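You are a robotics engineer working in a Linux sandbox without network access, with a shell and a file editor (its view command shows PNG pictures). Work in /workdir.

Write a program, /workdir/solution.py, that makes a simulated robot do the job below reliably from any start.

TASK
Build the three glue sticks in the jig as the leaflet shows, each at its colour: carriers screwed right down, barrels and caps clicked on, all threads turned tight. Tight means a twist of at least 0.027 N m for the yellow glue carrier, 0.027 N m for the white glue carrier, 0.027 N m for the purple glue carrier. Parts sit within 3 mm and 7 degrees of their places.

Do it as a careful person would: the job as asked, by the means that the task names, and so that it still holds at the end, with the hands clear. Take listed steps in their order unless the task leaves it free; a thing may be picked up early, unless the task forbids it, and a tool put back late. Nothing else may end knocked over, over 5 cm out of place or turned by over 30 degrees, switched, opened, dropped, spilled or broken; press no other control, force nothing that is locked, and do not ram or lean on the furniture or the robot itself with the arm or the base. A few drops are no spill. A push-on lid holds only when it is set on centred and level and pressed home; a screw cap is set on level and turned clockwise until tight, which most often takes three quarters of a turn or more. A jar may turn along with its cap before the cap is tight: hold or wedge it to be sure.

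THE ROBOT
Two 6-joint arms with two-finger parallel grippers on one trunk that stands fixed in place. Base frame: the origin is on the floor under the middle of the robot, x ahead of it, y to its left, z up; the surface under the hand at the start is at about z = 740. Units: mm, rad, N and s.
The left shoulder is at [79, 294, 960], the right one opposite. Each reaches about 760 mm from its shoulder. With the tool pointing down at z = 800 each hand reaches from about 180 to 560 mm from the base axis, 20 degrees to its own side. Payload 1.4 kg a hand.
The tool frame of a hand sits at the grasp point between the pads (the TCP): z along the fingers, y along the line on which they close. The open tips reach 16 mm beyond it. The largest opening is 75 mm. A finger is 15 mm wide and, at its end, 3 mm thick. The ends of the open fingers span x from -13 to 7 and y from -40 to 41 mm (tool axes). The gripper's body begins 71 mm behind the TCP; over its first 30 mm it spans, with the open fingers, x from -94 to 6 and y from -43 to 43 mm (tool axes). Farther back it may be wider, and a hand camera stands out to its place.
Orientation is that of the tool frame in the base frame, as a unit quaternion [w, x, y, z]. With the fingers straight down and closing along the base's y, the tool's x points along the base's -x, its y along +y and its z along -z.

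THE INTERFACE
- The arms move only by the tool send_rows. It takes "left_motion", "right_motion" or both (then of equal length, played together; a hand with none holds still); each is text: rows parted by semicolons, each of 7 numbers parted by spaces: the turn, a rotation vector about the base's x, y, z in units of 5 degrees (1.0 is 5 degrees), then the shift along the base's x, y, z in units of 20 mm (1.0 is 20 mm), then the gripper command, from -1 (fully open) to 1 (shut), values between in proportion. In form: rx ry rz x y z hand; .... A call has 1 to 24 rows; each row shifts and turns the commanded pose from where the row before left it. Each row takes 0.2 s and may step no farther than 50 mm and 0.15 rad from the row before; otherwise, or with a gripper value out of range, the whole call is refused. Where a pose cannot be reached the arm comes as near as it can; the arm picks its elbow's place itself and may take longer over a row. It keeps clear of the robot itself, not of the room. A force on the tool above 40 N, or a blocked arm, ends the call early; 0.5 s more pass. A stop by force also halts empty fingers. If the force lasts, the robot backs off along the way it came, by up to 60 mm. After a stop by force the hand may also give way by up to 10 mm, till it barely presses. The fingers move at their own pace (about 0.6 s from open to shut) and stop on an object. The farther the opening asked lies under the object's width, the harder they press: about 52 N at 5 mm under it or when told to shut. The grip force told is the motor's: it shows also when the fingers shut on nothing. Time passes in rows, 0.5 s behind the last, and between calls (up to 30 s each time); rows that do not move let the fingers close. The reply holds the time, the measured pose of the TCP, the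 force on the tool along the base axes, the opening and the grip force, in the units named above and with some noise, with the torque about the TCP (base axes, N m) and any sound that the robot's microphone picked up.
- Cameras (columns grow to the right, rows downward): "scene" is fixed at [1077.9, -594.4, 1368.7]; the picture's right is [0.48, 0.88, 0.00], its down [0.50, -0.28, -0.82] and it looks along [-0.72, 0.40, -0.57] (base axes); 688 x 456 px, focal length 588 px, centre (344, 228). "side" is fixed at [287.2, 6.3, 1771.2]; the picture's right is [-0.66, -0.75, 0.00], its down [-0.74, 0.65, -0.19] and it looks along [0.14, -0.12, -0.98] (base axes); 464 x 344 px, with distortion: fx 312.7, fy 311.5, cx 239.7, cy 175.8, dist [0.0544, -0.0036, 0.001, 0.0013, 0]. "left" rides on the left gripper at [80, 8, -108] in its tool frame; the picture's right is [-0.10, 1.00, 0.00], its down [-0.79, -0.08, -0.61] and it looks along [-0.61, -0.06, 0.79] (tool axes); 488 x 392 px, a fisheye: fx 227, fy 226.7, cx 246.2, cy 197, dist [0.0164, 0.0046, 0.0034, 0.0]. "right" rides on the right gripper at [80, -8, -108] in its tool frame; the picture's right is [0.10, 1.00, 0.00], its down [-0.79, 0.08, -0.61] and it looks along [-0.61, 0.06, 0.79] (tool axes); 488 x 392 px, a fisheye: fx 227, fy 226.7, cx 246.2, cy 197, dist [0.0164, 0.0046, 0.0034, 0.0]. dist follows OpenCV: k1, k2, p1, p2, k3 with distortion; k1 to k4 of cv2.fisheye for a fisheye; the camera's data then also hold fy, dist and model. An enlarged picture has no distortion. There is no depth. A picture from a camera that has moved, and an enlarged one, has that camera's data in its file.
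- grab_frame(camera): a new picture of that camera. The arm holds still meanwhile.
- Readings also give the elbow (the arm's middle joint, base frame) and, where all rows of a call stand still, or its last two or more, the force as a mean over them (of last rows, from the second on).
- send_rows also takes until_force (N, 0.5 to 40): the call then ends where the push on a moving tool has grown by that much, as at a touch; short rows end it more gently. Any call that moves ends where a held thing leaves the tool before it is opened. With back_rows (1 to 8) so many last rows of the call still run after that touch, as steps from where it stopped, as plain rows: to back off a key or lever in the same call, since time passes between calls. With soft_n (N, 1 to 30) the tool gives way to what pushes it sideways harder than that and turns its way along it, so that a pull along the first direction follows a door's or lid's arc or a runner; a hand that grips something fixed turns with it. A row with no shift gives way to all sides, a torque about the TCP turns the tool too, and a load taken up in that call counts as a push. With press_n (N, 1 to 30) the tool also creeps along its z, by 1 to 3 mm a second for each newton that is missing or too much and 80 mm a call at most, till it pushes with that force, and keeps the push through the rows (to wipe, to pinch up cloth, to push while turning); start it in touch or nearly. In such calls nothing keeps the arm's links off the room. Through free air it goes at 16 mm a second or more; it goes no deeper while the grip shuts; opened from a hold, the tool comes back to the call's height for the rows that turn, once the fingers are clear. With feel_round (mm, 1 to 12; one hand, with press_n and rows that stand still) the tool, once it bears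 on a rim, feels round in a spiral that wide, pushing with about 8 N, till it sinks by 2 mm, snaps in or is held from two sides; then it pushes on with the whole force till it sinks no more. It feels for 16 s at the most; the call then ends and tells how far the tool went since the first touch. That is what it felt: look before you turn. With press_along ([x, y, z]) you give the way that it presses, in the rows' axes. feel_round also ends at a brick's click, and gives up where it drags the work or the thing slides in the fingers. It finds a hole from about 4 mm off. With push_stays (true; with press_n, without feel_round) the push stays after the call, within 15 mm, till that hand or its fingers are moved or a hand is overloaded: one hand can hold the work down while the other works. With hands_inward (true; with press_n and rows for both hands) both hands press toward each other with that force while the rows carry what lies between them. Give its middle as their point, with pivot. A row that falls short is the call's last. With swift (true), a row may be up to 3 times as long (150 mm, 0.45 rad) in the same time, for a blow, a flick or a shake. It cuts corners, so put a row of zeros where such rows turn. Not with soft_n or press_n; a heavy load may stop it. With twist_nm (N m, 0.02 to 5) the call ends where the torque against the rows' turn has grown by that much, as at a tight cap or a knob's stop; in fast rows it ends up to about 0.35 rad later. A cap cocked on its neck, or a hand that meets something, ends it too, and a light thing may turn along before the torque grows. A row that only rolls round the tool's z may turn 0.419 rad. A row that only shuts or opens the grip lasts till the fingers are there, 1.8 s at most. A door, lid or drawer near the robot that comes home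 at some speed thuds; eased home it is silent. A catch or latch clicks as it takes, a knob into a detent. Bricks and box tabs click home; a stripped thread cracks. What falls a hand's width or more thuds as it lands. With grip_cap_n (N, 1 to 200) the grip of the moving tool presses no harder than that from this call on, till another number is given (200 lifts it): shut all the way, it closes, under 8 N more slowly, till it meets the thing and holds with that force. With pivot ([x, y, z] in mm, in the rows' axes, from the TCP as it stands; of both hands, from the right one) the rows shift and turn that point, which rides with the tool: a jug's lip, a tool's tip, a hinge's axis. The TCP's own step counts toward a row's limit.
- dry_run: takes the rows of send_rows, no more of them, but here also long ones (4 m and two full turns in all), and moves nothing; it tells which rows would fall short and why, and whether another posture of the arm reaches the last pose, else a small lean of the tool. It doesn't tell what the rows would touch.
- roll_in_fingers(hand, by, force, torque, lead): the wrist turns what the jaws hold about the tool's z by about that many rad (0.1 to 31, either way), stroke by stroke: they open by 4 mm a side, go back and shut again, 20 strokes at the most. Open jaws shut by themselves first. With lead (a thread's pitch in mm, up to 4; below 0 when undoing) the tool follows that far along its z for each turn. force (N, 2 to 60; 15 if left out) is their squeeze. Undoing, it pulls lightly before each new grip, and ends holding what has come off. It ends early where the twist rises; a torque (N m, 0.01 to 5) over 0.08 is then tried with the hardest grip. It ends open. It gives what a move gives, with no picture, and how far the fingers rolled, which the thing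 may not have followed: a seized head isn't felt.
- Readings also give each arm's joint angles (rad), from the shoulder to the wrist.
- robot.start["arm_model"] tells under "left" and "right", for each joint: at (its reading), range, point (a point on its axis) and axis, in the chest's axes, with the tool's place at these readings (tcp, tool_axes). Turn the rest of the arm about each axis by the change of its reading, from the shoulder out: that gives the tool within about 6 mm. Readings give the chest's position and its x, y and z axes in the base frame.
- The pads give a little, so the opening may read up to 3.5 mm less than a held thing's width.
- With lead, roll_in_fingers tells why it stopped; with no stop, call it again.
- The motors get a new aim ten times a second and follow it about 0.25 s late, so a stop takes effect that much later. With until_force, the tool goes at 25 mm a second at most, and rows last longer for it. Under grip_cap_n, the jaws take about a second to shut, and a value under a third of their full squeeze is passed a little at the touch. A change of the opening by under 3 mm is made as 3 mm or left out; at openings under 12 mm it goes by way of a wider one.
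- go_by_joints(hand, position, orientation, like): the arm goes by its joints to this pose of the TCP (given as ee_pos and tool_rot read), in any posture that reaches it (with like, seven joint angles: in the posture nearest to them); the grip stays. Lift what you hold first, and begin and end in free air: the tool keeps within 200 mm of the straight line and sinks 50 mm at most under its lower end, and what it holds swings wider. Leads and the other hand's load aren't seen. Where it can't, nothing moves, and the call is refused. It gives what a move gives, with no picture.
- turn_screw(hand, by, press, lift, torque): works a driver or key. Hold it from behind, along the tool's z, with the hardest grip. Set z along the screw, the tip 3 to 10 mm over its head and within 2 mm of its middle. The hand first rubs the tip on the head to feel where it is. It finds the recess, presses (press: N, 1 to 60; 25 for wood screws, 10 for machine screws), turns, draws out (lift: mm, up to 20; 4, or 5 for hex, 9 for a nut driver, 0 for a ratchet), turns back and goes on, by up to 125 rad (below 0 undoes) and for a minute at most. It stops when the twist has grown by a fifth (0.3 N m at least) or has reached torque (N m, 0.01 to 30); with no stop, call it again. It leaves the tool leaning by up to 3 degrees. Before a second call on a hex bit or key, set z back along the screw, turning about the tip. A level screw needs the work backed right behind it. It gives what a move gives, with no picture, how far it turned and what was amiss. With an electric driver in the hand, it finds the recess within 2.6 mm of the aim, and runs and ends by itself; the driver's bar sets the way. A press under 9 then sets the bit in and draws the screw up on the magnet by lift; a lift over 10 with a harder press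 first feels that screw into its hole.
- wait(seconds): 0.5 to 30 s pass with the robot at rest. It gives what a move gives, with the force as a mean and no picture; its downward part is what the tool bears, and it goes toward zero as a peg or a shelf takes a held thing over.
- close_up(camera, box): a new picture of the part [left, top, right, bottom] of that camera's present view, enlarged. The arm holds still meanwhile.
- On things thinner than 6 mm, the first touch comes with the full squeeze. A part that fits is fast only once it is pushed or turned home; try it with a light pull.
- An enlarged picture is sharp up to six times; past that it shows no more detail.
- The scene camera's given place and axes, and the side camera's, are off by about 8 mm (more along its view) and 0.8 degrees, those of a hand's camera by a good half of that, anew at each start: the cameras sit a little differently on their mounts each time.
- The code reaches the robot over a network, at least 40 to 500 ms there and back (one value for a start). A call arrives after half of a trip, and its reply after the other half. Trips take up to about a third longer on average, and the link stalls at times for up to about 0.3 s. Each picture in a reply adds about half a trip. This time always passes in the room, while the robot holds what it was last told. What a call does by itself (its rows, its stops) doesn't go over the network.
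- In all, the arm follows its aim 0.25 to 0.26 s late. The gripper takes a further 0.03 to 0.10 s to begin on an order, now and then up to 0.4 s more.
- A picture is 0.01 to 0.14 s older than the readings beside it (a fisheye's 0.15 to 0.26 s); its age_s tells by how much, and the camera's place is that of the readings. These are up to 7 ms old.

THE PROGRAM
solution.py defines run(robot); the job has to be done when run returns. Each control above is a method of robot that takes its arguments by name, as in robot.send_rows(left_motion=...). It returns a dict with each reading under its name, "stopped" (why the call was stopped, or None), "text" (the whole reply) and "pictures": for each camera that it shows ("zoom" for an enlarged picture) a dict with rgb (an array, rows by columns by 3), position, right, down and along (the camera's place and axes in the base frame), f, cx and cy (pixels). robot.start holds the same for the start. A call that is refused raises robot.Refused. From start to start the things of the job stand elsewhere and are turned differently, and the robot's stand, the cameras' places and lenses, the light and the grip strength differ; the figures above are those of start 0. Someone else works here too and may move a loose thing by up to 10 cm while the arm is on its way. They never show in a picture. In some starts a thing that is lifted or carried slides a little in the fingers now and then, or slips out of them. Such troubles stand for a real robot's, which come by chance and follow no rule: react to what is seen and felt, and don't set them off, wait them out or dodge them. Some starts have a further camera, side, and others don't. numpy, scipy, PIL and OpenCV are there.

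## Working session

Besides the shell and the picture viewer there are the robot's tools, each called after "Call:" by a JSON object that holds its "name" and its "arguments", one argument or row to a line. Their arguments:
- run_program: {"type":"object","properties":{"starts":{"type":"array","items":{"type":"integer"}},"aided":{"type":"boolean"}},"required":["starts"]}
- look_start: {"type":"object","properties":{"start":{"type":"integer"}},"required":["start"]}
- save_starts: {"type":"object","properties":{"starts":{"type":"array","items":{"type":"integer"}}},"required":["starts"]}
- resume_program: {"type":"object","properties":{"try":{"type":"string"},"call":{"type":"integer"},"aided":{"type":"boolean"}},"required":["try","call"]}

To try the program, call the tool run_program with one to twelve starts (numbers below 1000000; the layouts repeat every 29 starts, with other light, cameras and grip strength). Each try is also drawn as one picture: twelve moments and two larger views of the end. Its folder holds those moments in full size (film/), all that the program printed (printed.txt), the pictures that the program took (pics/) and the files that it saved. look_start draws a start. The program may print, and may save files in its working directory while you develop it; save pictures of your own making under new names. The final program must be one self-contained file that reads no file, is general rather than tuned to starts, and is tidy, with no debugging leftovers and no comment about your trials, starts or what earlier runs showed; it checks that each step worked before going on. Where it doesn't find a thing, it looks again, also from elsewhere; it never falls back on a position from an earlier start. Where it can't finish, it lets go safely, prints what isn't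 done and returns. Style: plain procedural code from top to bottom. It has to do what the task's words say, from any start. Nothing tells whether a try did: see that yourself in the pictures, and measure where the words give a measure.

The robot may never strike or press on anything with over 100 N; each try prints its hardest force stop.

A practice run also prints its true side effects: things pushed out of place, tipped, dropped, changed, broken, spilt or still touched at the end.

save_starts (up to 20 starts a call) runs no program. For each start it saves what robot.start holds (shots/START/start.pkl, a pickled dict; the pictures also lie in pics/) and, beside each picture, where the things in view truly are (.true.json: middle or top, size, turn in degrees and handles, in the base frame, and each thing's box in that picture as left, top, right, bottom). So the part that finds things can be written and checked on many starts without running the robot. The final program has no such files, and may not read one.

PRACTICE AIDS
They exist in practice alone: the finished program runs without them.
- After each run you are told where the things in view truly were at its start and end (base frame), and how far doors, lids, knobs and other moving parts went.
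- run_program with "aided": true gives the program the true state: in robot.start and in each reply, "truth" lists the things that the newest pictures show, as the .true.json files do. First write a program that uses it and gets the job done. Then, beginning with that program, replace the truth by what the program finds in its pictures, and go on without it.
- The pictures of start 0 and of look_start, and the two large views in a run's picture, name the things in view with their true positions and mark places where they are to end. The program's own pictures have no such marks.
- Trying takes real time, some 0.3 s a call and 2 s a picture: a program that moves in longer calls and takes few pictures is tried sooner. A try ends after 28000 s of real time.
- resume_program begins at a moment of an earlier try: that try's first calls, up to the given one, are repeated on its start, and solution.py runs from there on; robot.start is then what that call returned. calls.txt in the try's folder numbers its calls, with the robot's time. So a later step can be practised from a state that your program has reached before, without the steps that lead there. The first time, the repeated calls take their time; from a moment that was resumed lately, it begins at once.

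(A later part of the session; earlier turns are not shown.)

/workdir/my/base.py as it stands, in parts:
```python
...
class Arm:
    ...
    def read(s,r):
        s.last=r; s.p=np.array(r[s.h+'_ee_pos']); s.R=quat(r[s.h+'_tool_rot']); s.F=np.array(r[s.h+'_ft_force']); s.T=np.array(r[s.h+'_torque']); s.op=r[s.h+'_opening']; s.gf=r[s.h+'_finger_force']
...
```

View /workdir/my/b.png

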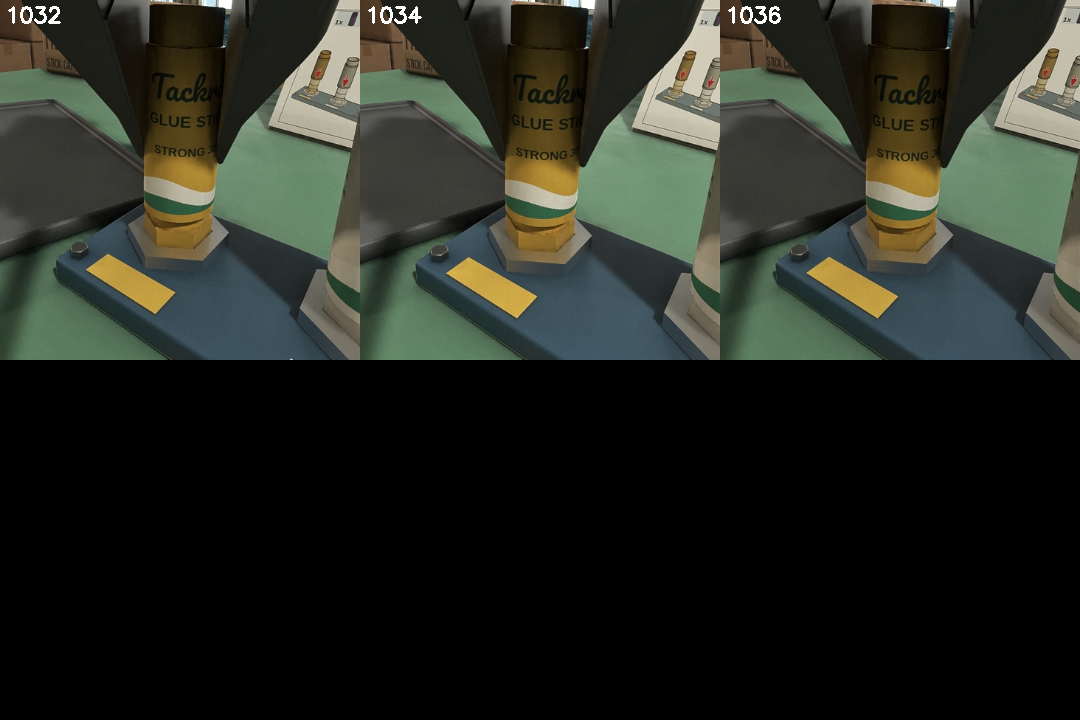

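```bash
cd /workdir && md5sum solution.py && wc -l solution.py && python3 -c "import ast;ast.parse(open('solution.py').read());print('parses')" && grep -nE "^(import|from) " solution.py && (grep -nE "open\(|truth|pickle|imwrite|\.save\(" solution.py || echo "no file access / truth use")
```

```text
28b695c085365af5b32973a74b60ae45  solution.py
1528 solution.py
parses
5:from itertools import product
6:from types import SimpleNamespace
8:import cv2
9:import numpy as np
10:from scipy.optimize import least_squares
11:from scipy.spatial.transform import Rotation
no file access / truth use
```

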